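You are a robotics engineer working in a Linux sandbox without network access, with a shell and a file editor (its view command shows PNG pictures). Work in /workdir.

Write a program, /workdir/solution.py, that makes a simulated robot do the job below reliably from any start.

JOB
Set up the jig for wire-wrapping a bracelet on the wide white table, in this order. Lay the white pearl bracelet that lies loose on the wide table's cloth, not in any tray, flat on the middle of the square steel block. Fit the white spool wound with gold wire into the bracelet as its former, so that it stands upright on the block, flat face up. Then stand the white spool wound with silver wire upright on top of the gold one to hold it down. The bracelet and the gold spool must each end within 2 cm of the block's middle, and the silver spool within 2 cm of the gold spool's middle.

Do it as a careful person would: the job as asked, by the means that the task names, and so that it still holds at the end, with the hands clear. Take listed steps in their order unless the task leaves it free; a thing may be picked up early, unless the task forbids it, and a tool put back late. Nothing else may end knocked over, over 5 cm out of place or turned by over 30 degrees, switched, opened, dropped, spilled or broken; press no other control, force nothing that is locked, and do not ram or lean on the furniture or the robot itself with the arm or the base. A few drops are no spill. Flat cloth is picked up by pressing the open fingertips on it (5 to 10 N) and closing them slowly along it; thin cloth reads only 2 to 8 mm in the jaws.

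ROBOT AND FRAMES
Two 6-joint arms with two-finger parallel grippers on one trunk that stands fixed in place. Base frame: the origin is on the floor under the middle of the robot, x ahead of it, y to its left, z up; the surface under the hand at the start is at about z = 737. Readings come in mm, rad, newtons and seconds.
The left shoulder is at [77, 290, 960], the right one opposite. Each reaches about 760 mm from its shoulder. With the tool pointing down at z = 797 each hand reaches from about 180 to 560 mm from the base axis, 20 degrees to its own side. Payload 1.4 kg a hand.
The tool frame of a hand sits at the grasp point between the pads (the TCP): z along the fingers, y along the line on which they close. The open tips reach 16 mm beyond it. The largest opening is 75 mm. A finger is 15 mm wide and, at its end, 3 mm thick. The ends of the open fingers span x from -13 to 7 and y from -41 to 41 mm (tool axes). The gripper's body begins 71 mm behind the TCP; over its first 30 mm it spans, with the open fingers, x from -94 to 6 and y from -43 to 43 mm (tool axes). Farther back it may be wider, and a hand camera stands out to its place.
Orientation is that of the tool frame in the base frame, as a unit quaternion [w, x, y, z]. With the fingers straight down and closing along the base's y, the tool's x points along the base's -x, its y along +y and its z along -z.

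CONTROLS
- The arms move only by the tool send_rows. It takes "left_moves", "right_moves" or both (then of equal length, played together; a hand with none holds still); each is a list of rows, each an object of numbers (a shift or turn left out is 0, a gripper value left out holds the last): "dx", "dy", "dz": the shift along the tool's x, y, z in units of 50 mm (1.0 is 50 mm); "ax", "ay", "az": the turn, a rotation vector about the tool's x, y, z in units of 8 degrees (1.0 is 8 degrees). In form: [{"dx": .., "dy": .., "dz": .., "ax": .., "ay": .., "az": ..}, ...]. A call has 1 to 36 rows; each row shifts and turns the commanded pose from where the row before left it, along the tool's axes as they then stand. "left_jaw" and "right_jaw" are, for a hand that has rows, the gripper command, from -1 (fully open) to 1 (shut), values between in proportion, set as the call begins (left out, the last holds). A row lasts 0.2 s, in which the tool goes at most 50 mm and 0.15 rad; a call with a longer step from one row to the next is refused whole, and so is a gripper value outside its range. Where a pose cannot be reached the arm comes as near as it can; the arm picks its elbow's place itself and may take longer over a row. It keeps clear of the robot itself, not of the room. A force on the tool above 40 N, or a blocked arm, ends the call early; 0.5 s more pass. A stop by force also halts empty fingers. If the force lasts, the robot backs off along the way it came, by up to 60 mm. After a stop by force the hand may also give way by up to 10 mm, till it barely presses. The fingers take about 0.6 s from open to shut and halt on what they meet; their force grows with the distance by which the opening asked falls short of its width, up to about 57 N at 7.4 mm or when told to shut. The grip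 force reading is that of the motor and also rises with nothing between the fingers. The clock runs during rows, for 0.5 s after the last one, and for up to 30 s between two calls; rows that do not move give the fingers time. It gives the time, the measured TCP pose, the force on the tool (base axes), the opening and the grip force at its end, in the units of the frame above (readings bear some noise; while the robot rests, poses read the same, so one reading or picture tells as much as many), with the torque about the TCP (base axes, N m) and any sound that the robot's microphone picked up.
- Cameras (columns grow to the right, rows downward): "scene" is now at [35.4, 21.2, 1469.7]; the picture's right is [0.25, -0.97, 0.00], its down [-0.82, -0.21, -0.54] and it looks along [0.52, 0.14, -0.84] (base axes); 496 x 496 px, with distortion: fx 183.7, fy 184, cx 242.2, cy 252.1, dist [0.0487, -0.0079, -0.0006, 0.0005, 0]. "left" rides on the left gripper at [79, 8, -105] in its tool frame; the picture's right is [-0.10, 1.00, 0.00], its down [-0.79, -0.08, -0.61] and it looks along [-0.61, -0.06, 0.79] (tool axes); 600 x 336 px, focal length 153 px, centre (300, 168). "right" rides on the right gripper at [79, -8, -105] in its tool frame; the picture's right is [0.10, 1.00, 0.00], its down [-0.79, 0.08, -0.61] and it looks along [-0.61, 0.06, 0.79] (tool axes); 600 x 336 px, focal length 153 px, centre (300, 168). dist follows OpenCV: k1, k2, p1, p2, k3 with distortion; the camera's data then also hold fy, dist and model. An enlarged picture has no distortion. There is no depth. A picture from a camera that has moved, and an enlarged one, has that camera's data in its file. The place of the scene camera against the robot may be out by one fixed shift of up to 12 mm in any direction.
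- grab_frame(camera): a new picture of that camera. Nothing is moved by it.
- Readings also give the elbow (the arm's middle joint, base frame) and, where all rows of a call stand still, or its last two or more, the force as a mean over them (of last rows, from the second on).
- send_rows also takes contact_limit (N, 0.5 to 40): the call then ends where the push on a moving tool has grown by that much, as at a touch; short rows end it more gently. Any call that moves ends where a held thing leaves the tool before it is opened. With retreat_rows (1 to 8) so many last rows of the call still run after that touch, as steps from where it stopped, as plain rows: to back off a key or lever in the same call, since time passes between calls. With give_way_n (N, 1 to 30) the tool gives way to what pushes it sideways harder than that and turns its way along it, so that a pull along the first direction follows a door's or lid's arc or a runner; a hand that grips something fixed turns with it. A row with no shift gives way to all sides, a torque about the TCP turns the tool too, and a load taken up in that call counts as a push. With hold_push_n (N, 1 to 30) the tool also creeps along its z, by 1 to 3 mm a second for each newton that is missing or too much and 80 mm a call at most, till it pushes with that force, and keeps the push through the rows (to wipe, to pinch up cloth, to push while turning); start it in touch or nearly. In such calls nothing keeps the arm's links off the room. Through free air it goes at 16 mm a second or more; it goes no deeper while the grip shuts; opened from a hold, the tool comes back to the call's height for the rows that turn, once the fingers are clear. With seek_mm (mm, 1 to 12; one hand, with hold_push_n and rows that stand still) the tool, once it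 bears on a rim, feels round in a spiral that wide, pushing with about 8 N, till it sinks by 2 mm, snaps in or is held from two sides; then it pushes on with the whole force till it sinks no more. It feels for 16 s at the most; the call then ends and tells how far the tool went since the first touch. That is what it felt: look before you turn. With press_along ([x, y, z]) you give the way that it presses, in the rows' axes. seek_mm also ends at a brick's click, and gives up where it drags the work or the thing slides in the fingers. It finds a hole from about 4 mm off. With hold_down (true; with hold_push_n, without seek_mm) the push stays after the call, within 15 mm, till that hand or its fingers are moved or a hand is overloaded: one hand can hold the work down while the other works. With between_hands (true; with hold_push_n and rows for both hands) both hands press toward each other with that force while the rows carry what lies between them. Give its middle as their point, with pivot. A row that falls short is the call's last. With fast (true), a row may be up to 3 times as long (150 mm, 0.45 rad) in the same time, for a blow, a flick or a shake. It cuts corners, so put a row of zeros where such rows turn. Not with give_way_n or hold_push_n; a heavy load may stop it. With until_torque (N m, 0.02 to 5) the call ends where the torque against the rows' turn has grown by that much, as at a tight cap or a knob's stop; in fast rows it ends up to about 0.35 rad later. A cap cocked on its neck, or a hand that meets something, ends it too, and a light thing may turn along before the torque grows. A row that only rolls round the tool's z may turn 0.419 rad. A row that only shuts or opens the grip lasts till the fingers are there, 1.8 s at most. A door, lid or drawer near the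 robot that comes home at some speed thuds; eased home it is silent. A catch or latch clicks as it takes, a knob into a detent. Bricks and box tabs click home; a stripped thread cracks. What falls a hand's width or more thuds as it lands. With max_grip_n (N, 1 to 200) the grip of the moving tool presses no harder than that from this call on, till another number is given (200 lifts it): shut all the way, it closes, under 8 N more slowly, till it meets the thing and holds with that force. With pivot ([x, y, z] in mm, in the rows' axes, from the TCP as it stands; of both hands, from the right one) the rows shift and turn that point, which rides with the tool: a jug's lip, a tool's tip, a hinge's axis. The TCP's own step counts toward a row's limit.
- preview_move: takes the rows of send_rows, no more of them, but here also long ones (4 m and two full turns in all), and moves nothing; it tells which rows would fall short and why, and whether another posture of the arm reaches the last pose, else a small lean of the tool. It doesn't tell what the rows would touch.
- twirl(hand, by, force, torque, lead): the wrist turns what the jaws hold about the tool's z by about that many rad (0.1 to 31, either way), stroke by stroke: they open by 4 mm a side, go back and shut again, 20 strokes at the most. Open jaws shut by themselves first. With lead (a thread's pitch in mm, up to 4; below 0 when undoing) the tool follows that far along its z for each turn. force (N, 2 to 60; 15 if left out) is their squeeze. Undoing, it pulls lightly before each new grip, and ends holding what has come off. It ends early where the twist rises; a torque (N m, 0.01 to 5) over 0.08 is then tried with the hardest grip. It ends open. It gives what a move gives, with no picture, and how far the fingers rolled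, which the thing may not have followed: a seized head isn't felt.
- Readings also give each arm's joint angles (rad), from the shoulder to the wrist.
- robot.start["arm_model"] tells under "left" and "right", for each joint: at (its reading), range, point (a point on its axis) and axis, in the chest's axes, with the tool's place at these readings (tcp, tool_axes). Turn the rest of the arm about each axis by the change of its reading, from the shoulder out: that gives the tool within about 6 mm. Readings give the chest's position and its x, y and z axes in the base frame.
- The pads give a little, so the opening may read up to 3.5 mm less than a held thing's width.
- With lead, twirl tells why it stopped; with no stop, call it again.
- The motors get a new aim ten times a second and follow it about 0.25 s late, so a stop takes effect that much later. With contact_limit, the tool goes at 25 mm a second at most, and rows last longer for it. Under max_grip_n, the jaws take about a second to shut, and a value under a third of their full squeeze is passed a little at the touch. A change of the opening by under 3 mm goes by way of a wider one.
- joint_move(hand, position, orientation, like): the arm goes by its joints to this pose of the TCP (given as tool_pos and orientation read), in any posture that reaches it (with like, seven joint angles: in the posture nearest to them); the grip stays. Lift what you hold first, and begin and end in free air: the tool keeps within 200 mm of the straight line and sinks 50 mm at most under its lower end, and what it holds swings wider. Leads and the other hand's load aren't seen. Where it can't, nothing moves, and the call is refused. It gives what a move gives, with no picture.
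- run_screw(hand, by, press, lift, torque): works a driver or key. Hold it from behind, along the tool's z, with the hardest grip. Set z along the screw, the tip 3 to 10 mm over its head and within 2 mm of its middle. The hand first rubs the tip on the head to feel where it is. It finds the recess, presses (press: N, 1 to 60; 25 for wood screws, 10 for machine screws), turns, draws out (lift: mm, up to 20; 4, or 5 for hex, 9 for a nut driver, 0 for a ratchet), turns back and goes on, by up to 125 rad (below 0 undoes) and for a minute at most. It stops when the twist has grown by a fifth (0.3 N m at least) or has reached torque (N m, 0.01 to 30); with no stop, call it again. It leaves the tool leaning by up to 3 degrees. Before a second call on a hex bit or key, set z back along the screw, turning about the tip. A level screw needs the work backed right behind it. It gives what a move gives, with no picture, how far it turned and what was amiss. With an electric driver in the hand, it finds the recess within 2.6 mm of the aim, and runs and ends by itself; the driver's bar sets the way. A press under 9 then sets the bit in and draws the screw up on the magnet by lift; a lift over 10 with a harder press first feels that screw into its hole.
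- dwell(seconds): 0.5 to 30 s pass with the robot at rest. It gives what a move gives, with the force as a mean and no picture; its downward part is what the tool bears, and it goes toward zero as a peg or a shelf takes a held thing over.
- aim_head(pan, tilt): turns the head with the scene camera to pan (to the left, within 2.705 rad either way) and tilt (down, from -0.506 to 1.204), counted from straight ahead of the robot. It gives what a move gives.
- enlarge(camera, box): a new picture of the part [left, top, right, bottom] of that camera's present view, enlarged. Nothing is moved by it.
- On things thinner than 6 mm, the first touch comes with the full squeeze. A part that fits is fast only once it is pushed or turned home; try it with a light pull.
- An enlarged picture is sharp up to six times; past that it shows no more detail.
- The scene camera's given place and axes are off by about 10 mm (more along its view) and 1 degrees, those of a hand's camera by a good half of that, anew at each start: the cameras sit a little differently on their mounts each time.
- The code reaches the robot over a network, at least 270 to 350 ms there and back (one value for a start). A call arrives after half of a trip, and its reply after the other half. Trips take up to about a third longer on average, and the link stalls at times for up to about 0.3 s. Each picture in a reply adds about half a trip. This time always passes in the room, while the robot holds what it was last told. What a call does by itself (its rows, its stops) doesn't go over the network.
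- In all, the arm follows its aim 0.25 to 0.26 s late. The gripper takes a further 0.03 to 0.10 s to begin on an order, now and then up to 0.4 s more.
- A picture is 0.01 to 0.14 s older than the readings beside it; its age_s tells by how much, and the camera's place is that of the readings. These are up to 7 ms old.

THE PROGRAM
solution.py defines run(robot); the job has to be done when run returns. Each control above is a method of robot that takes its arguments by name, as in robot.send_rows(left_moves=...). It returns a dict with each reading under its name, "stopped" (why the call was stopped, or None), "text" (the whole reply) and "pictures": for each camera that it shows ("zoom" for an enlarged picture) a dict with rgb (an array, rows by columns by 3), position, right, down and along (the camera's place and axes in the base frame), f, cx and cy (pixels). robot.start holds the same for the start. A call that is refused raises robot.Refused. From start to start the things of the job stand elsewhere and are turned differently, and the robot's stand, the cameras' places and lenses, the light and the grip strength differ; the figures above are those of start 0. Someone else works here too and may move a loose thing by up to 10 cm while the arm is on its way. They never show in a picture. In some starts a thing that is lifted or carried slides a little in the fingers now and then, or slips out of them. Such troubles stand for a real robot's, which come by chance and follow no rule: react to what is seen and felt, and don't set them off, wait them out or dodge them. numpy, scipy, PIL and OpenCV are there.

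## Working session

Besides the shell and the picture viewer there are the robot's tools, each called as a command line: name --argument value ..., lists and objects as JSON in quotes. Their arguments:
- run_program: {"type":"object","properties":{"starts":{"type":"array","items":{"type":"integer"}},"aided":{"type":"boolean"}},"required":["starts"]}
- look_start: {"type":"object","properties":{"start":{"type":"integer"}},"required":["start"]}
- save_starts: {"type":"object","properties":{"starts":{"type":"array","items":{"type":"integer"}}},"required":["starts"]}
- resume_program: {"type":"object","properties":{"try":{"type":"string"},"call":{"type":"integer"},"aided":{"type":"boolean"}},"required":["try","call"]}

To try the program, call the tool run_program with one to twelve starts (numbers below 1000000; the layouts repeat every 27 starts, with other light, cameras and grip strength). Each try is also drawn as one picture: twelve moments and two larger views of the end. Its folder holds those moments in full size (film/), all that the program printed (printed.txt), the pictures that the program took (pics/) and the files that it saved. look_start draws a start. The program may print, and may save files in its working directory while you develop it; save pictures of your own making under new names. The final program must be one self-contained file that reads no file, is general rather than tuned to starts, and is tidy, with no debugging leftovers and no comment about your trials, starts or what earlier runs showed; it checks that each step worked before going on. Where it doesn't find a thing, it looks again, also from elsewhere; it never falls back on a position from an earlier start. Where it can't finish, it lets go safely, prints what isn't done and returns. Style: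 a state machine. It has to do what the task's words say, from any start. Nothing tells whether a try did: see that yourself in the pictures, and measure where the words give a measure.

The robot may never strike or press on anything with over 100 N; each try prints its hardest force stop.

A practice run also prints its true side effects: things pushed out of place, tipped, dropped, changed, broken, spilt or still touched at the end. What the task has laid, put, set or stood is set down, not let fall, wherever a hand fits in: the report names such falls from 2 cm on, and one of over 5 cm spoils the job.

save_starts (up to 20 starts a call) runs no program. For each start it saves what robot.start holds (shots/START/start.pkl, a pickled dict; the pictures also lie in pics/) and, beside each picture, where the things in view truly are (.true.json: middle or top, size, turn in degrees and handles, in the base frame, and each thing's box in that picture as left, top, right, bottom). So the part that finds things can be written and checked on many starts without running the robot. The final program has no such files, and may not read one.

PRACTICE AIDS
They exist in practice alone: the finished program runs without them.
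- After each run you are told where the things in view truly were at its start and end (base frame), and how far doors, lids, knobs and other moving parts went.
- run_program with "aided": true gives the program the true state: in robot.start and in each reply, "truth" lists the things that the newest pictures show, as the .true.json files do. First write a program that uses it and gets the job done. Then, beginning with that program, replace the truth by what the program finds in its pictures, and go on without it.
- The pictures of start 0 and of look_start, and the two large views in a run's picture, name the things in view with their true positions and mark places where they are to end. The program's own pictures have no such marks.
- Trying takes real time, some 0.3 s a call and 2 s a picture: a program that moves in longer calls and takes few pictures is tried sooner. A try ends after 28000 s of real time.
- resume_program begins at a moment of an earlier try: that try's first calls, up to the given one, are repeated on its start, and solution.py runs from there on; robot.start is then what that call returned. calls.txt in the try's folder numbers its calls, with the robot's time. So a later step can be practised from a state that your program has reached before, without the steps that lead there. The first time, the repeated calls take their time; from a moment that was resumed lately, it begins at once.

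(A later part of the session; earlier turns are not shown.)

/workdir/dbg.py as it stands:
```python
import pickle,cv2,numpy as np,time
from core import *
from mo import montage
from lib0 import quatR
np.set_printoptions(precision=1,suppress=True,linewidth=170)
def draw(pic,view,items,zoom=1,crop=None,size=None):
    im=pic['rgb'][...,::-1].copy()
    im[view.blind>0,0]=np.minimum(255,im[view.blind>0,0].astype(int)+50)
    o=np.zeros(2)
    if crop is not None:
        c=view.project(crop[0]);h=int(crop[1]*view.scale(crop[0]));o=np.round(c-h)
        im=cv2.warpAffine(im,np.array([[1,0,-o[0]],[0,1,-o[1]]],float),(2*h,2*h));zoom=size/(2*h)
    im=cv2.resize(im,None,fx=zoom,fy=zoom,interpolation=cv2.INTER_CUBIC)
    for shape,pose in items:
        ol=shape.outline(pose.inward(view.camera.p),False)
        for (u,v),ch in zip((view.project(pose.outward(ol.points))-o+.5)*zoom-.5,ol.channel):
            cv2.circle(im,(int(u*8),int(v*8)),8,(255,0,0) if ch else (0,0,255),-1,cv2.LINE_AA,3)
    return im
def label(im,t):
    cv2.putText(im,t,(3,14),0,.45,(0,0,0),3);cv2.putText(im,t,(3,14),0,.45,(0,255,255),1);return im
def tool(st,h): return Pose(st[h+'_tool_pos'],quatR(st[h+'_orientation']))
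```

```bash
cd /workdir; cat src/d_hand.py src/e_plan.py
```

```text
# ---------------------------------------------------------------- one arm with its hand and camera

FULL_OPENING = 75.0
WRIST = np.array([-44.0, 0.0, -166.3])   # where the last two joint axes cross, in the tool frame
WRIST_LINK = 74.0                        # from there back to the wrist's pitch axis
SHOULDER_OFFSET = 20.0                   # from the shoulder's upright axis to its pitch axis
EASY_SPAN, FULL_SPAN = 500.0, 513.0      # shoulder to wrist: planned for, and the most to be used
EASY_ROLL = 1.88
# How far the command lies below the tool when the tool begins to sink, may bear on something,
# and surely presses on it.
SINKING_LAG, BEARING_LAG, PRESSING_LAG = 1.0, 7.0, 12.0


class Setback(Exception):
    """A step did not work out."""


def tool_axes(heading, tilt, up=UP):
    """The fingers point down, leaning by tilt toward the heading, and close along a level line."""
    return (turn(tipping(UP, up)) @ turn(UP * heading) @ turn([0, -tilt, 0])
            @ np.diag([-1.0, 1.0, -1.0]))


def rows_between(start, end, step):
    """Equal rows, in the units of send_rows, from one commanded pose to another."""
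    spin = turn_vector(start.R.T @ end.R)
    count = int(max(1, np.ceil(length(end.p - start.p) / step), np.ceil(length(spin) / 0.1)))
    rows = []
    for i in range(count):
        shift = (end.p - start.p) / count @ start.R @ turn(spin * i / count)
        values = np.r_[shift / 50, np.degrees(spin / count) / 8]
        rows.append(dict(zip(("dx", "dy", "dz", "ax", "ay", "az"), map(float, values))))
    return rows


class Hand:
    def __init__(self, robot, side):
        self.robot, self.side = robot, side
        model = robot.start["arm_model"][side]
        self.shoulder = np.add(robot.start["chest position"],
                               [*model["point"][0][:2], model["point"][1][2]])
        self.home = Pose(self.shoulder + [270, np.sign(self.shoulder[1]) * 100, 40], tool_axes(0, 0))
        self.read(robot.start)
        self.command = self.pose
        self.plain_picture = robot.start["pictures"][side]
        self.told_mount = self.pose.inverse() @ camera_pose(self.plain_picture)
        self.mount = self.told_mount
        self.calibrated = False
        self.up = UP           # the true upright, in the frame of this arm's readings
        self.table = TABLE_Z   # the table's height in that frame

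    def read(self, reply):
        w, x, y, z = reply[self.side + "_orientation"]
        self.pose = Pose(reply[self.side + "_tool_pos"], Rotation.from_quat([x, y, z, w]).as_matrix())
        self.opening = reply[self.side + "_grip_width"]

    def from_true(self, pose):
        """A true pose as this arm's readings would give it."""
        return pose.turned(tipping(UP, self.up), pose.p).shifted(UP * (self.table - TABLE_Z))

    def to_true(self, pose):
        return pose.turned(tipping(self.up, UP), pose.p).shifted(UP * (TABLE_Z - self.table))

    # reach

    def heading(self, point):
        return np.arctan2(point[1] - self.shoulder[1], point[0] - self.shoulder[0])

    def inward(self, point):
        return unit(flat(self.shoulder - point))

    def dipped(self, point, dip):
        """The axis of a thing at a point that leans toward the shoulder by an angle."""
        return unit(self.up + dip * self.inward(point))

    def wrist(self, pose):
        """For a tool pose: the wrist's pitch axis as a point, the arm's heading and the wrist's roll."""
        crossing = pose.outward(WRIST)
        outward = unit(flat(crossing - self.shoulder))
        ahead, upward = unit(np.array([pose.axis @ outward, pose.axis[2]]))
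        across = (ahead * UP - upward * outward) @ pose.R
        return (crossing - WRIST_LINK * (ahead * outward + upward * UP), outward,
                np.arctan2(across[1], -across[0]))

    def span(self, pose):
        """How far the arm must stretch from shoulder to wrist for a tool pose."""
        point, outward, _ = self.wrist(pose)
        return length(point - self.shoulder - SHOULDER_OFFSET * outward)

    def overreach(self, pose):
        """By about how many mm a tool pose lies beyond what the arm does with ease."""
        roll = self.wrist(pose)[2]
        return max(0.0, self.span(pose) - EASY_SPAN) + 200 * max(0.0, abs(roll) - EASY_ROLL)

    def drawn_in(self, pose, span=EASY_SPAN):
        """The pose, moved toward the robot as far as the arm's length asks."""
        inward = self.inward(pose.p)
        for _ in range(200):
            if self.span(pose) <= span:
                break
            pose = pose.shifted(2 * inward)
        return pose

    # motion

    def move(self, *poses, step=30.0, **options):
        """Commands the tool through these poses and lets it come to rest."""
        rows, last = [], self.command
        for pose in poses:
            rows += rows_between(last, pose, step)
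            last = pose
        rows.append({"dx": 0.0})
        for first in range(0, len(rows), 36):
            reply = self.robot.send_rows(**{self.side + "_moves": rows[first:first + 36]}, **options)
            self.read(reply)
            if reply["stopped"] or "out of reach" in reply["text"]:
                self.command = self.pose
                raise Setback(f"the {self.side} arm stopped: {reply['stopped'] or 'out of reach'}")
        self.command = last

    def set_opening(self, opening, force=200):
        jaw = float(np.clip(1 - 2 * opening / FULL_OPENING, -1, 1))
        self.move(self.command, self.command, self.command,
                  max_grip_n=force, **{self.side + "_jaw": jaw})

    def rise(self, height):
        """Goes straight up till the tool is at that height."""
        if self.pose.p[2] < height:
            raised = Pose([*self.command.p[:2], height], self.command.R)
            self.move(self.drawn_in(raised, FULL_SPAN - 3), step=15.0)

    def go_home(self):
        if length(self.command.p - self.home.p) > 1:
            self.rise(TABLE_Z + 130)
            self.move(self.home, step=40.0)

    # Fine moves. The joints stick whenever they turn back, so each way is left to a single joint:
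    # down to the shoulder, left and right to the base, in and out to the wrist's pitch.

    def slope(self, point):
        """By how much the wrist's pitch lowers a point of the tool frame for each mm inward."""
        pivot, outward, _ = self.wrist(self.pose)
        lever = self.pose.outward(point) - pivot
        return lever @ outward / -lever[2]

    def nudge(self, point, by=np.zeros(3), down=0.0):
        """Shifts a point of the tool frame by a level vector, and lowers it."""
        pivot, outward, _ = self.wrist(self.command)
        across, place = np.cross(UP, outward), self.command.outward(point)
        reach = (place - self.shoulder) @ outward
        if down > 0:
            down += max(0.0, SINKING_LAG - self.lag())
        self.move(self.command.turned(by @ outward / (place - pivot)[2] * across, pivot)
                  .turned(down / reach * across, self.shoulder + SHOULDER_OFFSET * outward)
                  .turned(by @ across / reach * UP, self.shoulder), step=4.0)

    def lag(self):
        """How far the tool is above its command."""
        return self.pose.p[2] - self.command.p[2]

    def relax(self):
        """Takes the strain out of the joints, so that the tool does not spring when it comes free."""
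        self.move(self.pose)

    def steer(self, point, goal, within):
        """Brings a point of the tool frame down to a goal or a few mm below, by the readings."""
        outward = -self.inward(goal)
        drift = (self.shoulder - goal)[2] / length(flat(self.shoulder - goal))
        for _ in range(9):
            wanted = goal - self.pose.outward(point)
            excess = self.slope(point) * (wanted @ outward) - wanted[2]
            down = max(1.2, excess - 1.5) if excess > 0 and self.lag() < PRESSING_LAG else 0.0
            if not down and length(flat(wanted)) < within:
                return
            self.nudge(point, flat(wanted) + drift * max(0.0, down - 1.2) * outward, down)

    # sight

    def look(self, point, radius, mask_fingers=True):
        """An enlarged view round a point; it also renews the tool's pose."""
        box = box_round(self.plain_picture, self.pose @ self.mount, point, radius)
        view = View(self.robot.enlarge(camera=self.side, box=box)["pictures"]["zoom"])
        self.pose = view.camera @ self.told_mount.inverse()
        view.camera = self.pose @ self.mount
        if mask_fingers:
            for finger in Fingers(self.opening).both:
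                view.blank(self.pose.outward(finger), 1.5)
        return view

    def calibrate(self):
        """Finds where the camera truly sits against the open fingers."""
        view = self.look(self.pose.outward(np.array([0.0, 0.0, 8.0])), 42.0, mask_fingers=False)
        fits = [fit(view, Fingers(self.opening), self.pose.shifted(depth * view.camera.axis),
                    10.0, np.full(3, 0.004), reaches=(10, 7, 5, 3, 2, 1, 0.8, 0.8))
                for depth in (-14, 0, 14)]
        best = best_of(fits)
        if best.quality > 0.55:
            self.mount = best.pose.inverse() @ view.camera
            self.calibrated = True


# ---------------------------------------------------------------- the things and where they are

# The part of the table that the hands can reach, in four tiles: their middles and half sizes.
TILES = np.array([[x, y, TABLE_Z] for x in (355.0, 625.0) for y in (-140.0, 140.0)])
TILE_EXTENT = (145.0, 170.0)

# How a kind of thing is held: the height on the thing and the possible distances from its middle
# at which the pads go, how far along the fingers it then lies, the least and the best tilt of the
# fingers, the opening to come down with and the heights of that descent's stages, the openings
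# that mean it is held, and the squeeze.
Grip = namedtuple("Grip", "height sides depth least_tilt best_tilt opening stages held force")
BRACELET_GRIP = Grip(4.0, (-33.0, 33.0), 12.6, -0.35, -0.07, 26.0, (20.0, 11.0, -0.5), (3.0, 12.0), 20)
SPOOL_GRIP = Grip(25.0, (0.0,), 6.5, 0.07, 0.21, FULL_OPENING, (18.0, 1.5), (44.0, 60.0), 20)


class Thing:
    def __init__(self, name, shape, grip=None, seat=None, seat_level=0.0, dip=0.0):
        self.name, self.shape, self.grip = name, shape, grip
        self.seat = seat              # the thing that it is to be centred on
        self.seat_level = seat_level  # height of its underside over the table once it is there
        self.dip = dip                # how far it leans toward the robot as it is put there
        self.level = 0.0              # that height at present
        self.seen = None              # its pose, as the scene camera would give it
        self.by_scene = False         # that pose came from the scene camera itself
        self.placed = False
        self.disturbed = False        # it may lie aslant, or on something
        self.lost = True              # it was not where it was last looked for


class Layout:
    """What is known of the things on the table."""

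    def __init__(self):
        self.block = Thing("steel block", Block())
        self.bracelet = Thing("bracelet", Bracelet(), BRACELET_GRIP, self.block, Block.height)
        self.gold = Thing("gold spool", Spool(True), SPOOL_GRIP, self.bracelet, Block.height, dip=0.15)
        self.silver = Thing("silver spool", Spool(False), SPOOL_GRIP, self.bracelet,
                            Block.height + Spool.height)
        self.steps = [self.bracelet, self.gold, self.silver]
        self.things = [self.block] + self.steps
        self.scene_errors = []   # where hands found things, less where the scene camera put them
        self.doubtful = False    # the stack may have been knocked since it was last measured

    def scene_error(self):
        return np.median(self.scene_errors, axis=0) if self.scene_errors else np.zeros(3)

    def pose(self, thing):
        return Pose(flat(thing.seen.p + self.scene_error()) + UP * (TABLE_Z + thing.level), thing.seen.R)

    def note(self, thing, pose):
        thing.seen, thing.by_scene, thing.lost = Pose(pose.p - self.scene_error(), pose.R), False, False

    def note_from_scene(self, thing, pose):
        thing.seen, thing.by_scene, thing.lost, thing.level = pose, not thing.disturbed, False, 0.0
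        if thing.disturbed:
            thing.level = self.ground(thing)

    def ground(self, thing):
        """How high over the table a thing comes to rest where it is."""
        return float(self.relief(thing, 0.0)(self.pose(thing).p[None])[0])

    def stack(self):
        return [self.block] + [step for step in self.steps if step.placed]

    def pending(self):
        return [step for step in self.steps if not step.placed]

    def undo(self, thing):
        """Counts a thing of the stack, and all that rests on it, as still to be placed."""
        stack = self.stack()
        for step in stack[max(1, stack.index(thing)):]:
            step.placed, step.disturbed = False, True

    def to_survey(self):
        """The things that are lost, or lie loose on the table and so may have been moved."""
        loose = self.pending() + ([] if self.bracelet.placed else [self.block])
        return [thing for thing in self.things if thing.lost or (thing in loose and not thing.disturbed)]

    def in_the_way(self):
        """The highest thing that lies on the block or on the thing whose turn it is, or None."""
        def apart(one, other):
            return length(flat(self.pose(one).p - self.pose(other).p))
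        first, *later = self.pending()
        return max((thing for thing in later
                    if thing.disturbed and (apart(thing, self.block) < 72 or apart(thing, first) < 57)),
                   key=lambda thing: thing.level, default=None)

    def note_first_sight(self, thing, pose):
        """Takes note of a thing that a hand has found, and of the stack if the thing is part of it.

        Unless the thing has moved, this also tells the scene camera's error.
        """
        shift = flat(pose.p - self.pose(thing).p)
        stack = self.stack() if thing in self.stack() else []
        poses = {other: self.pose(other).shifted(shift) for other in stack} | {thing: pose}
        if thing.by_scene and length(shift) < (20 if len(self.scene_errors) > 1 else 45):
            self.scene_errors.append(flat(pose.p - thing.seen.p))
        for other, place in poses.items():
            self.note(other, place)

    def fault(self, poses):
        """The lowest thing of the stack that, by these measured poses, is not as the job asks."""
        most_aside = {self.bracelet: 16.0 if len(poses) > 2 else 12.0, self.gold: 4.0, self.silver: 12.0}
        for thing in self.stack():
            if thing in poses and not poses[thing]:
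                return thing
            if thing in poses and thing.seat:
                on_seat = poses[thing.seat].inverse() @ poses[thing]
                above = on_seat.p[2] - (thing.seat_level - thing.seat.level)
                if (length(flat(on_seat.p)) > most_aside[thing] or abs(above) > 5.0
                        or angle(on_seat.axis, UP) > 0.085):
                    return thing
        return None

    def relief(self, without, margin):
        """A function that tells how high the other things rise over the table at or near points."""
        others = [(other.shape, self.pose(other)) for other in self.things if other is not without]

        def heights(points):
            return np.max([shape.spans(pose.inward(flat(points) + UP * pose.p[2]), margin)
                           * (pose.p[2] - TABLE_Z + shape.height) for shape, pose in others], axis=0)
        return heights

    def free_spot(self, thing):
        """A roomy place on the bare table for a thing, near to both hands."""
        others = [(other.shape, self.pose(other).p) for other in self.things if other is not thing]
        nearest = min(self.pose(other).p[0] for other in self.things)
        grid = [np.array([x, y, TABLE_Z]) for x in np.arange(min(nearest, 440), 580, 15.0)
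                for y in np.arange(-150, 151, 15.0)]

        def merit(spot):
            room = min(length(flat(spot - place)) - shape.radius for shape, place in others)
            return min(room, 75) - 0.15 * np.hypot(spot[0], abs(spot[1]) + 300)
        return max(grid, key=merit)


# ---------------------------------------------------------------- how a thing is taken

SWINGS = np.radians([0, -25, 25, -50, 50, -75, 75, -90, 90, -98, 98, -106, 106, -114, 114])


class Stance:
    """A hand at a thing: its fingers tilted, swung from the arm's heading, and to one side."""

    def __init__(self, hand, grip, tilt, swing, side):
        self.hand, self.grip, self.tilt, self.swing, self.side = hand, grip, tilt, swing, side
        along = np.clip(1 + 9 * tilt, -2.5, 4.3) if side else -1.0
        self.pad = np.array([along, 0.0, grip.depth])   # where the thing lies on the pads

    def pose(self, place):
        """The tool's pose at a thing that has this pose."""
        R = tool_axes(self.hand.heading(place.p) + self.swing, self.tilt, place.axis)
        return Pose(place.p + self.grip.height * place.axis + self.side * R[:, 1] - R @ self.pad, R)


class Planner:
    """Weighs tool poses at a thing by the arm's reach and the room round the hand."""

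    def __init__(self, layout, thing):
        self.grip = thing.grip
        self.heights = layout.relief(thing, 7.0)
        self.bulk, self.room = Fingers(thing.grip.opening).bulk()

    def strain(self, hand, pose):
        """By about how many mm a tool pose lacks reach or room."""
        points = hand.to_true(pose).outward(self.bulk)
        crowding = np.max(TABLE_Z + self.heights(points) + self.room - points[:, 2])
        return hand.overreach(pose.shifted(UP * 15)) + max(0.0, crowding)

    def best(self, hand, source, goal, dip):
        """The cost and the stance of the easiest way to move the thing between two poses."""
        source, goal = hand.from_true(source), hand.from_true(goal).with_axis(hand.dipped(goal.p, dip))
        grip, best = self.grip, (np.inf, None)
        options = [(abs(tilt - grip.best_tilt) + 0.03 * abs(swing), tilt, swing, side)
                   for tilt in np.arange(grip.least_tilt, 0.92, 0.035)
                   for swing in SWINGS for side in grip.sides]
        for cost, *manner in sorted(options):
            if cost > best[0]:
                break
            stance = Stance(hand, grip, *manner)
            for place in (goal, source):
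                if cost < best[0]:
                    cost += 0.05 * self.strain(hand, stance.pose(place))
            if cost < best[0]:
                best = cost, stance
        return best
```

```bash
cd /workdir; cat src/f_job.py
```

```text
# ---------------------------------------------------------------- the job

HAND_DEPTHS = (0.88, 0.94, 1.0, 1.06, 1.12)   # a thing's possible distance, as a share of the guess
NEAR_DEPTHS = (0.95, 1.0, 1.05)
ASLANT = leaning(0.42, 8)                     # axes of a thing that leans on the block's edge
CARRY_CLEARANCE = 14.0
# The gold spool's low edge comes in this far beyond the bracelet's near side and meets it at most
# this high. It draws the bracelet along, which is therefore laid a little beyond the middle.
HOOK_RUN, HOOK_HEIGHT, HOOK_ALLOWANCE = 5.0, 6.3, np.array([4.0, 0.0, 0.0])
MOST_ROUNDS, MOST_SETBACKS, MOST_HOOK_TRIES = 40, 16, 6


class Job:
    """The state machine. Each state is a method that returns the next state.

    survey, choose, approach, descend, grasp, lift, carry, align, lower (or insert), release and
    inspect follow each other once for each thing. A state that fails leads to recover.
    """

    def __init__(self, robot):
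        self.robot = robot
        self.failures = (Setback, robot.Refused)
        self.hands = [Hand(robot, "left"), Hand(robot, "right")]
        self.layout = Layout()
        self.rounds = self.setbacks = self.hook_tries = 0
        self.thing = None        # the thing being moved
        self.stance = None       # how it is taken
        self.spot = None         # a place where it is set down, if it does not go to its seat
        self.target = None       # pose of what the hand is steering to, in its readings' frame
        self.in_hand = None      # pose of the held thing in the tool frame

    def run(self):
        state = self.survey
        while state:
            try:
                state = state()
            except self.failures as setback:
                print(f"{state.__name__}: {setback}")
                self.setbacks += 1
                state = self.recover if self.setbacks < MOST_SETBACKS + 3 else self.let_go

    @property
    def hand(self):
        return self.stance.hand

    # ---- finding the things on the table

    def survey(self):
        layout = self.layout
        if not layout.pending() or self.setbacks >= MOST_SETBACKS:
            return self.finish
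        for hand in self.hands:
            hand.go_home()
        self.robot.aim_head(pan=0.0, tilt=1.0)
        picture = self.robot.grab_frame(camera="scene")["pictures"]["scene"]
        views = []
        for tile in TILES:
            box = box_round(picture, camera_pose(picture), tile, 230.0)
            views.append(View(self.robot.enlarge(camera="scene", box=box)["pictures"]["zoom"]))
        for thing in layout.to_survey():
            fits = [find(view, thing.shape, tile, TILE_EXTENT, [UP], spread=(15, 15, 1), lean=0.01)
                    for view, tile in zip(views, TILES)]
            if thing.disturbed:
                last = flat(thing.seen.p) + UP * TABLE_Z
                view = views[np.argmin(np.linalg.norm(TILES - last, axis=1))]
                fits.append(find(view, thing.shape, last, 80.0, ASLANT, spread=(15, 15, 1), lean=0.2))
            found = best_of(fits)
            if found:
                layout.note_from_scene(thing, found.pose)
            else:
                self.scan(thing)
        return self.choose

    def scan(self, thing):
        """Looks for a thing with the hands' cameras, from above each part of the table."""
        for tile in TILES:
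            hand = min(self.hands, key=lambda hand: length(hand.shoulder - tile))
            hand.move(hand.drawn_in(Pose(tile + [-50, 0, 180], tool_axes(0.0, 0.25))), step=40.0)
            found = find(hand.look(tile, 200.0), thing.shape, tile, TILE_EXTENT, [hand.up], HAND_DEPTHS)
            hand.go_home()
            if found:
                self.layout.note(thing, hand.to_true(found.pose))
                return
        raise Setback(f"the {thing.name} is not to be found")

    # ---- choosing what to move, where to and how

    def goal(self):
        if self.spot is not None:
            return Pose(self.spot)
        return Pose(flat(self.layout.pose(self.thing.seat).p) + UP * (TABLE_Z + self.thing.seat_level))

    def dip(self):
        return self.thing.dip if self.spot is None else 0.0

    def easiest(self, hands, source, goal, dip):
        planner = Planner(self.layout, self.thing)
        return min((planner.best(hand, source, goal, dip) for hand in hands), key=lambda way: way[0])

    def choose(self):
        """Takes the next step's thing to its seat, by way of a free spot if no hand reaches both."""
        layout = self.layout
        self.rounds += 1
        if self.rounds > MOST_ROUNDS or self.setbacks >= MOST_SETBACKS:
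            return self.finish
        hindrance = layout.in_the_way()
        self.thing, self.spot = hindrance or layout.pending()[0], None
        source, spot = layout.pose(self.thing), Pose(layout.free_spot(self.thing))
        cost, self.stance = self.easiest(self.hands, source, self.goal(), self.dip())
        if hindrance or cost > 0.5:
            first, stance = self.easiest(self.hands, source, spot, 0.0)
            second = self.easiest(self.hands, spot, self.goal(), self.dip())[0]
            if hindrance or max(first, second) < cost - 0.1:
                self.spot, self.stance = spot.p, stance
        return self.approach

    # ---- measuring things with a hand's camera

    def search(self, thing):
        """Finds a thing from where the hand is, and takes note of it."""
        hand, layout = self.hand, self.layout
        place = hand.from_true(layout.pose(thing))
        spools = [other for other in layout.stack()[2:] if thing is layout.bracelet]
        covers = [(other.shape, hand.from_true(layout.pose(other))) for other in spools]
        for extent in (45.0, 140.0):
            view = hand.look(place.p + UP * thing.shape.face / 2, extent + thing.shape.radius / 2)
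            if self.in_hand:
                view.blank_thing(self.thing.shape, self.held())
            if thing.disturbed:
                found = find(view, thing.shape, place.p, extent, [hand.up, place.axis] + ASLANT,
                             (0.76, 0.82) + HAND_DEPTHS + (1.18,), lean=0.2)
            else:
                found = find(view, thing.shape, place.p, extent, [hand.up], HAND_DEPTHS, covers=covers)
            if found:
                self.learn_from(thing, found.pose)
                layout.note_first_sight(thing, hand.to_true(found.pose))
                return found.pose
        thing.lost = True
        raise Setback(f"the {hand.side} hand does not see the {thing.name}")

    def learn_from(self, thing, pose):
        """A thing that lies as it should tells the table's height and the upright."""
        hand = self.hand
        if thing.disturbed:
            thing.level = max(0.0, pose.p[2] - hand.table)
        else:
            hand.table, hand.up = pose.p[2] - thing.level, unit(hand.up + 2 * pose.axis)

    def track(self, view, thing, covers=()):
        """Renews the pose of the target, which should be about where it was."""
        pose = self.target
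        found = (refit(view, thing.shape, pose, 6.0, 0.03, covers)
                 or find(view, thing.shape, pose.p, 25.0, [pose.axis], NEAR_DEPTHS, covers=covers))
        if not found:
            raise Setback(f"the {thing.name} is no longer where it was seen")
        self.learn_from(thing, found.pose)
        self.target = found.pose

    def see_target(self):
        middle = self.target.p + self.target.axis * self.thing.shape.height / 2
        self.track(self.hand.look(middle, 48.0), self.thing)

    def held(self):
        return self.hand.pose @ self.in_hand

    def see_held(self, view=None, covers=()):
        shape, pose = self.thing.shape, self.held()
        view = view or self.hand.look(pose.p + pose.axis * shape.height / 2, 50.0)
        found = (refit(view, shape, pose, 4.0, 0.08, covers)
                 or find(view, shape, pose.p, 20.0, [pose.axis] + ASLANT, NEAR_DEPTHS, lean=0.2))
        if not found:
            raise Setback(f"the {self.thing.name} is not seen in the hand")
        self.in_hand = self.hand.pose.inverse() @ found.pose

    def see_both(self):
        """Renews the poses of the held thing and its seat from one picture."""
        thing, seat = self.thing, self.thing.seat
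        middle = (self.held().p + self.target.p) / 2 + UP * thing.shape.height / 3
        view = self.hand.look(middle, seat.shape.radius + length(self.held().p - self.target.p) / 2 + 3)
        self.see_held(view, [(seat.shape, self.target)] if seat is self.layout.bracelet else [])
        inside = [(spool.shape, self.target) for spool in self.layout.stack()[2:]]
        self.track(view, seat, [(thing.shape, self.held())] + inside)
        self.layout.note(seat, self.hand.to_true(self.target))

    # ---- taking a thing

    def hover(self, pose):
        """Brings the open hand to a pose over the table, with the other one out of its way."""
        hand = self.hand
        for other in self.hands:
            if other is not hand:
                other.go_home()
        hand.rise(hand.table + 100)
        hand.move(hand.drawn_in(pose), step=40.0, **{hand.side + "_jaw": -1.0})
        if not hand.calibrated:
            hand.calibrate()

    def approach(self):
        hand, thing, layout = self.hand, self.thing, self.layout
        expected = layout.pose(thing)
        self.hover(self.stance.pose(hand.from_true(expected)).shifted(UP * 90))
        self.target = self.search(thing)
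        if length(layout.pose(thing).p - expected.p) > 45:
            return self.choose
        self.stance = self.easiest([hand], layout.pose(thing), self.goal(), self.dip())[1]
        return self.descend

    def descend(self):
        hand, thing, stance = self.hand, self.thing, self.stance
        pose = stance.pose(self.target)
        hand.move(hand.drawn_in(pose.shifted(UP * 80)), hand.drawn_in(pose.shifted(UP * 35), FULL_SPAN - 5),
                  **{hand.side + "_jaw": 1 - 2 * thing.grip.opening / FULL_OPENING})
        self.see_target()
        hand.move(hand.drawn_in(hand.command.turned(turn_vector(stance.pose(self.target).R @ hand.pose.R.T),
                                                    hand.pose.p), FULL_SPAN - 2))
        for height in thing.grip.stages:
            hand.steer(stance.pad, stance.pose(self.target).outward(stance.pad) + height * hand.up, 1.5)
            self.see_target()
        return self.grasp

    def grasp(self):
        hand, thing, grip = self.hand, self.thing, self.thing.grip
        self.layout.note(thing, hand.to_true(self.target))
        self.in_hand = hand.pose.inverse() @ self.target
        hand.set_opening(0.0, grip.force)
        if not self.is_holding():
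            raise Setback(f"the fingers missed the {thing.name}")
        self.see_held()
        self.hook_tries = 0
        return self.lift

    def is_holding(self):
        least, most = self.thing.grip.held
        return least < self.hand.opening < most

    # ---- carrying it

    def holding_pose(self, place):
        """The tool's pose that holds the thing ready to go down, its underside centred on a place."""
        hand, held = self.hand, self.held()
        pose = hand.pose.turned(tipping(held.axis, hand.up), held.p)
        facing = np.arctan2(-pose.R[0, 1], pose.R[1, 1])
        pose = pose.turned(hand.up * (hand.heading(place) + self.stance.swing - facing), held.p)
        return pose.turned(tipping(hand.up, hand.dipped(place, self.dip())), held.p).shifted(place - held.p)

    def droop(self):
        """How far the held thing's lowest edge is below the middle of its underside."""
        return self.thing.shape.radius * np.sin(angle(self.held().axis, self.hand.up))

    def hoist(self, height):
        """Raises the held thing till its lowest edge is about that far over the table."""
        hand = self.hand
        for _ in range(3):
            lacking = hand.table + height - self.held().p[2] + self.droop()
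            if lacking > 4:
                hand.move(hand.drawn_in(hand.command.shifted(UP * lacking), FULL_SPAN - 3), step=10.0)

    def ferry(self, goal):
        """Takes the held thing to over a place, no higher than what it has to pass."""
        hand, start = self.hand, self.held().p
        path = start + np.linspace(0, 1, 30)[:, None] * flat(goal - start)
        relief = self.layout.relief(self.thing, self.thing.shape.radius + 25)(path)
        heights = CARRY_CLEARANCE + np.maximum.accumulate(np.maximum(relief, Spool.height))
        for height in np.unique(heights):
            self.hoist(height)
            end = flat(path[heights == height][-1]) + UP * (hand.table + height + 4)
            hand.move(hand.drawn_in(self.holding_pose(end), FULL_SPAN - 5), step=20.0)

    def lift(self):
        self.hoist(max(self.thing.level, Spool.height) + CARRY_CLEARANCE)
        self.see_held()
        return self.carry if self.spot is None else self.put_aside

    def carry(self):
        hand, seat = self.hand, self.thing.seat
        for _ in range(3):
            self.ferry(self.goal().p)
            self.see_held()
            self.target = self.search(seat)
            if hand.overreach(self.holding_pose(self.seat_point() + UP * 10)) > 25:
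                raise Setback(f"the {seat.name} is out of reach with this grip")
            if length(flat(self.target.p - self.held().p)) < 25:
                break
        return self.align

    # ---- putting it down

    def seat_point(self):
        """Where the middle of the held thing's underside is to go."""
        thing, target = self.thing, self.target
        if self.spot is not None:
            return target.p
        allowance = HOOK_ALLOWANCE if thing is self.layout.bracelet else 0.0
        return target.p + target.axis * (thing.seat_level - thing.seat.level) + allowance

    def offset(self):
        """From the seat to the held thing's underside: sideways as a vector, and the height."""
        offset = self.held().p - self.seat_point()
        height = offset @ self.target.axis
        return offset - height * self.target.axis, height

    def align(self):
        """Brings the held thing to just over its seat, at the lean with which it goes down."""
        hand, thing = self.hand, self.thing
        self.see_both()
        run = HOOK_RUN if thing.dip else 0.0
        beyond = -run * hand.inward(self.target.p)
        lean = tipping(self.held().axis, hand.dipped(self.target.p, thing.dip))
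        aside, above = self.offset()
        pose = hand.command.turned(lean, self.held().p).shifted(beyond - aside + UP * min(0, 22 - above))
        hand.move(hand.drawn_in(pose, FULL_SPAN - 2), step=10.0)
        for extra in (7.0, 0.0, 0.0) if thing.dip else (7.0, 1.0):
            self.see_both()
            height = HOOK_HEIGHT + self.droop() + run * hand.slope(self.in_hand.p) + extra
            hand.steer(self.in_hand.p, self.seat_point() + beyond + height * hand.up, 1.0 if run else 2.0)
        return self.insert if thing.dip else self.lower

    def touch_down(self, draw=np.zeros(3)):
        """Sinks till the held thing bears on what is under it."""
        hand = self.hand
        for _ in range(14):
            hand.nudge(self.in_hand.p, draw, 2.5)
            gap = self.offset()[1] - self.droop()
            if hand.lag() > (BEARING_LAG if gap < 1.0 else PRESSING_LAG):
                break
        hand.relax()

    def lower(self):
        self.see_both()
        self.touch_down()
        return self.release

    def insert(self):
        """The spool's low edge hooks into the bracelet and draws it along, which centres the two.

        This only works while the spool does not weigh on the beads, or they are dragged as they lie.
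        """
        hand = self.hand
        self.see_both()
        start, inward = self.target.p, hand.inward(self.target.p)
        aside, above = self.offset()
        if above + hand.slope(self.in_hand.p) * (aside @ inward) < Bracelet.height - 0.9:
            return self.unhook
        for pull in (3.0 * inward - aside, 2.0 * inward, 2.0 * inward, 2.0 * inward):
            hand.nudge(self.in_hand.p, pull)
            self.see_both()
            if self.offset()[0] @ inward > 2.0:
                return self.unhook
            if (self.target.p - start) @ inward > 1.0:
                break
        self.touch_down(0.5 * inward)
        self.see_both()
        above = self.offset()[1]
        caught = above - self.droop() > 1.2 and above + self.droop() > Bracelet.height - 0.4
        return self.unhook if caught and self.hook_tries < 2 else self.release

    def unhook(self):
        self.hook_tries += 1
        if self.hook_tries >= MOST_HOOK_TRIES:
            raise Setback("the gold spool does not go into the bracelet")
        self.hand.relax()
        self.hoist(self.thing.seat_level + 18)
        return self.align

    def put_aside(self):
        hand = self.hand
        self.ferry(self.spot)
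        self.target = hand.from_true(Pose(self.spot))
        hand.steer(self.in_hand.p, self.target.p + (12 + self.droop()) * hand.up, 3.0)
        self.touch_down()
        return self.release

    def release(self):
        hand, thing = self.hand, self.thing
        self.layout.note(thing, hand.to_true(self.held().with_axis(hand.up)))
        hand.set_opening(thing.grip.opening)
        self.in_hand = None
        thing.placed = self.spot is None
        self.layout.doubtful |= thing.placed
        thing.level = thing.seat_level if thing.placed else self.spot[2] - TABLE_Z
        thing.disturbed = not thing.placed and thing.level > 3
        hand.rise(hand.pose.p[2] + 55)
        return self.inspect if thing.placed else self.revisit

    # ---- checking the stack

    def measure_stack(self):
        """The poses of the block, the bracelet and the top spool; None for one that is not seen."""
        hand, layout = self.hand, self.layout
        stack = layout.stack()
        guesses = {thing: hand.from_true(layout.pose(thing)) for thing in stack}
        view = hand.look(guesses[layout.bracelet].p + UP * 8, 80.0)
        poses = {}
        for thing in stack[2:][-1:] + [layout.bracelet, layout.block]:
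            shape, guess = thing.shape, guesses[thing]
            covers = [(other.shape, guesses[other]) for other in stack[1:] if other is not thing]
            found = best_of([refit(view, shape, guess, 6.0, 0.15, covers),
                             find(view, shape, guess.p, 25.0, [hand.up], NEAR_DEPTHS, 10.0, 0.15, covers)])
            poses[thing] = found and found.pose
            guesses[thing] = poses[thing] or guess
        return poses

    def inspect(self):
        """Measures the stack, again from farther back if it seems amiss, and undoes what is amiss."""
        hand, layout = self.hand, self.layout
        poses = self.measure_stack()
        if layout.fault(poses):
            hand.move(hand.drawn_in(hand.command.shifted(25 * hand.inward(hand.pose.p) + 20 * UP)))
            poses = self.measure_stack()
        fault, layout.doubtful = layout.fault(poses), False
        for thing, pose in poses.items():
            if pose:
                layout.note(thing, hand.to_true(pose))
        if not fault:
            return self.survey
        print(f"inspect: the {fault.name} is not as it should be")
        self.setbacks += 1
        layout.undo(fault)
        for thing, pose in poses.items():
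            thing.lost = not pose and not thing.placed
        return self.survey

    def revisit(self):
        """Brings the empty hand over the stack, which may have been disturbed."""
        layout, hand = self.layout, self.hand
        if not layout.bracelet.placed or not (layout.doubtful or layout.bracelet.lost):
            return self.survey
        top = hand.from_true(layout.pose(layout.stack()[-1]))
        self.hover(Pose(top.p + UP * 80, tool_axes(hand.heading(top.p), 0.45)))
        return self.inspect

    # ---- when a step has failed

    def recover(self):
        """Puts back what is still held, or looks where it has got to."""
        if not self.stance:
            return self.survey
        hand, thing, layout = self.hand, self.thing, self.layout
        hand.relax()
        if not self.in_hand:
            return self.revisit
        layout.doubtful = True
        if self.is_holding():
            self.spot = layout.pose(thing).p
            return self.put_aside
        layout.note(thing, hand.to_true(self.held().with_axis(hand.up)))
        thing.level = layout.ground(thing)
        self.in_hand, thing.disturbed = None, True
        hand.set_opening(thing.grip.opening)
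        hand.rise(hand.table + 100)
        with suppress(Setback):
            self.search(thing)
        return self.revisit

    def let_go(self):
        """The last resort: sets down what is held just where it is."""
        if self.in_hand:
            with suppress(*self.failures):
                for _ in range(40):
                    if self.hand.lag() < PRESSING_LAG:
                        self.hand.nudge(self.in_hand.p, down=4.0)
            with suppress(*self.failures):
                self.hand.set_opening(self.thing.grip.opening)
        return self.finish

    def finish(self):
        for hand in self.hands:
            with suppress(*self.failures):
                hand.go_home()
        names = [thing.name for thing in self.layout.pending()]
        print("Not done: placing the " + ", the ".join(names) + "." if names else "The jig is set up.")


def run(robot):
    Job(robot).run()
```

```bash
cd /workdir; cat src/z_dev.py; cat tr.py; cat show.py; ls runs | tail -20
```

```text
# ================= development recorder
import pickle as _pickle, traceback as _tb
np.set_printoptions(precision=1, suppress=True, linewidth=200)
_LOG, _TXT = [], []
def _say(*a): _TXT.append(' '.join(str(x) for x in a))
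class _Rec:
    def __init__(s, r): s._r = r; s.start = r.start; s.Refused = r.Refused; s.n = 0
    def __getattr__(s, name):
        f = getattr(s._r, name)
        def call(**k):
            r = f(**k); s.n += 1; _LOG.append(dict(n=s.n, call=name, args=k, r=r, fits=[]))
            return r
        return call
_move = Hand.move
def _m(self, *p, **k):
    b = self.pose.p
    try: _move(self, *p, **k)
    finally:
        r = _LOG[-1]['r']
        _say(f"   {_LOG[-1]['n']} mv {self.side[0]} t{r['t']} p", self.pose.p, 'd', self.pose.p - b, 'lag', self.pose.p - self.command.p, 'F', r[self.side + '_force'], 'w', self.opening, r[self.side + '_gripper_force'], f'span {self.span(self.command):.0f}', r['stopped'] or '', [l for l in r['text'].split('\n') if 'sound' in l or 'hear' in l] or '')
Hand.move = _m
_fit = fit
def fit(view, shape, guess, *a, **k):
    f = _fit(view, shape, guess, *a, **k)
    e = [e for e in _LOG if e['call'] == 'enlarge'][-1]
    e['cam'] = (view.camera.p, view.camera.R)
    e['fits'].append((type(shape).__name__, getattr(shape, 'golden', None) is True, f.pose.p, f.pose.R, f.quality, f.seen, guess.p, guess.R))
    return f
def _wrap(name, after=None):
    g = getattr(Job, name)
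    def w(self, *a, **k):
        if not after: _say('==', name, self.thing.name if self.thing else '')
        r = g(self, *a, **k)
        if after: after(self, r, *a)
        return r
    w.__name__ = name; setattr(Job, name, w)
def _lean(a, b): return np.degrees(tipping(a, b))[:2]
def _q():
    e = [e for e in _LOG if e['call'] == 'enlarge'][-1]
    return f"{e['n']} " + ' '.join(f'{f[0][:2]}{f[4]:.2f}/{f[5]:.1f}' for f in e['fits'][-5:])
for _n in 'survey approach descend grasp lift carry align insert unhook lower put_aside release recover revisit inspect finish let_go'.split():
    if hasattr(Job, _n): _wrap(_n)
_wrap('choose', lambda s, r: s.thing and _say('choose', s.thing.name, s.hand.side, 'tilt', round(np.degrees(s.stance.tilt)), 'swing', round(np.degrees(s.stance.swing)), s.stance.side, 'spot', s.spot, [s.layout.pose(t).p[:2] for t in s.layout.things], s.layout.scene_error()))
_wrap('search', lambda s, r, t, *a: _say('  search', t.name, r.p, 'lean', _lean(UP, r.axis), _q(), 'mount', s.hand.mount.p - s.hand.told_mount.p))
_wrap('track', lambda s, r, v, t, *a: _say('  track', t.name, s.target.p, 'lean', _lean(UP, s.target.axis), _q()))
_wrap('see_held', lambda s, r, *a: _say('  held', s.in_hand.p, 'lean', _lean(s.hand.up, s.held().axis), _q()))
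_wrap('see_both', lambda s, r, *a: _rel(s, 'G' if s.thing.dip else 'OFF'))
def _stack(s, poses):
    t = ' '.join(f"{th.name[:5]} " + (f"{(poses[th.seat].inverse() @ p).p - UP * (th.seat_level - th.seat.level)} {np.degrees(angle(p.axis, poses[th.seat].axis)):.1f}" if p and th.seat and poses[th.seat] else ('ok' if p else 'NONE')) for th, p in poses.items())
    e = [e for e in _LOG if e['call'] == 'enlarge'][-1]; b = {}
    for f in e['fits']: b[f[0][:2]] = max(b.get(f[0][:2], 0), f[4])
    _say('  REL', t, e['n'], ' '.join(f'{k}{v:.2f}' for k, v in b.items()))
_wrap('measure_stack', _stack)
_nfs = Layout.note_from_scene
def _n2(s, t, p):
    _nfs(s, t, p); e = [e for e in _LOG if e['call'] == 'enlarge'][-1]
    q = sorted([(f[4], length(flat(f[2] - p.p))) for f in e['fits'] if f[0] == type(t.shape).__name__ and f[1] == (getattr(t.shape, 'golden', None) is True)], reverse=True)
    _say('  scene', t.name, p.p[:2], f"q {max([a for a, d in q if d < 15] + [0]):.2f} other {max([a for a, d in q if d >= 15] + [0]):.2f}")
Layout.note_from_scene = _n2
_print = print
def print(*a):
    _say('!!', *a); _print(*a)
def run(robot):
    try: Job(_Rec(robot)).run()
    except Exception: print(_tb.format_exc())
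    open('trace.txt', 'w').write('\n'.join(_TXT) + '\n')
    for e in _LOG:
        for p in e['r'].get('pictures', {}).values(): p['rgb'] = cv2.imencode('.png', p['rgb'])[1]
    _pickle.dump(_LOG, open('log.pkl', 'wb'))
def _truth():
    e = [e for e in _LOG if e['call'] == 'enlarge'][-1]; T = e['r'].get('truth')
    if not T: return None
    T = T['things'] if isinstance(T, dict) else T
    ring = [t for t in T if t['name'] == 'pearl bracelet']; sp = [t for t in T if t['name'] == 'wire spool']
    if not ring or not sp: return None
    r = np.array(ring[0]['centre']); s = min(sp, key=lambda t: length(np.array(t['centre']) - r))
    return r, np.array(s['centre']), s['tilt'], ring[0]['tilt']
def _rel(s, tag='INS'):
    inward = s.hand.inward(s.target.p); side = np.cross(UP, inward); aside, above = s.offset()
    lean = s.held().axis - s.target.axis; lag = s.hand.pose.p - s.hand.command.p
    txt = f"  {tag} out {-aside @ inward:.1f} lat {aside @ side:.1f} h {above:.1f} lean {np.degrees(lean @ inward):.1f} {np.degrees(lean @ side):.1f} lag {-lag @ inward:.0f} {lag @ side:.0f} {lag[2]:.0f} ring {-(s.target.p - s.hand.shoulder) @ inward:.1f}"
    t = _truth() if tag == 'G' else None
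    if t:
        d = t[1] - 13 * unit(UP + flat(lean)) - t[0] + 4 * UP
        txt += f" | T {-d @ inward:.1f} {d @ side:.1f} {d[2]:.0f} tilt {t[2]} {t[3]} r {t[0][0]:.0f},{t[0][1]:.0f}"
    _say(txt)
# usage: tr.py RUN from to [regex]   lines by call number
import sys,glob,re
run=glob.glob('runs/'+sys.argv[1])[0]; a,b=int(sys.argv[2]),int(sys.argv[3]); pat=sys.argv[4] if len(sys.argv)>4 else '.'
n=0
for l in open(run+'/trace.txt'):
    m=re.match(r'\s+(\d+) mv',l) or re.search(r'\] (\d+) [A-Z]',l)
    if m: n=int(m.group(1))
    if a<=n<=b and re.search(pat,l):
        l=re.sub(r'\s+',' ',l).replace('[ ','[').replace(' ]',']').replace('array','').strip()
        l=re.sub(r' t[\d.]+ ',' ',l); l=re.sub(r' span \d+','',l) if not re.search(r'span 5[01]',l) else l
        l=l.replace('bracelet','ring').replace(' spool','').replace('steel ','')
        print(l[:200])
# usage: show.py RUN cols scale n1 n2 ...   (call numbers of enlarge; 'all' for all)
import sys
from dbg import *
def load(run):
    L=pickle.load(open(run+'/log.pkl','rb'))
    return L
def pic_of(e):
    p=dict(list(e['r']['pictures'].values())[0]); p['rgb']=cv2.imdecode(p['rgb'],1); return p
SH=dict(Bracelet=lambda g:Bracelet(),Spool=lambda g:Spool(g),Block=lambda g:Block())
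def image(e,overlay=True,last=2):
    p=pic_of(e)
    if e['call']!='enlarge': return label(p['rgb'][...,::-1].copy(),str(e['n']))
    v=View(p)
    if 'cam' in e: v.camera=Pose(*e['cam'])
    best={}
    for f in e['fits']:
        if f[0] in SH and ((f[0],f[1]) not in best or f[4]>=best[f[0],f[1]][4]): best[f[0],f[1]]=f
    items=[(SH[f[0]](f[1]),Pose(f[2],f[3])) for f in best.values()] if overlay else []
    return label(draw(p,v,items),f"{e['n']} "+' '.join(f'{f[0][:2]}{f[4]:.2f}' for f in best.values()))
if __name__=='__main__':
    import glob
    run=glob.glob('runs/'+sys.argv[1])[0]; L=load(run)
    ov=True; a=sys.argv[4:]
    if a[0]=='raw': ov=False;a=a[1:]
    ns=[e['n'] for e in L if e['call']=='enlarge'] if a[0]=='all' else [int(x) for x in a]
    montage([image(e,ov) for e in L if e['n'] in ns],int(sys.argv[2]),'v/m.png',float(sys.argv[3]))
007_start3
008_start0
008_start3
009_start0
009_start3
009_start7
010_start0
010_start3
011_start5
012_start0
012_start3
013_start0
013_start3
014_start0
014_start3
014_start5
015_start0
015_start3
015_start5
015_start6
```

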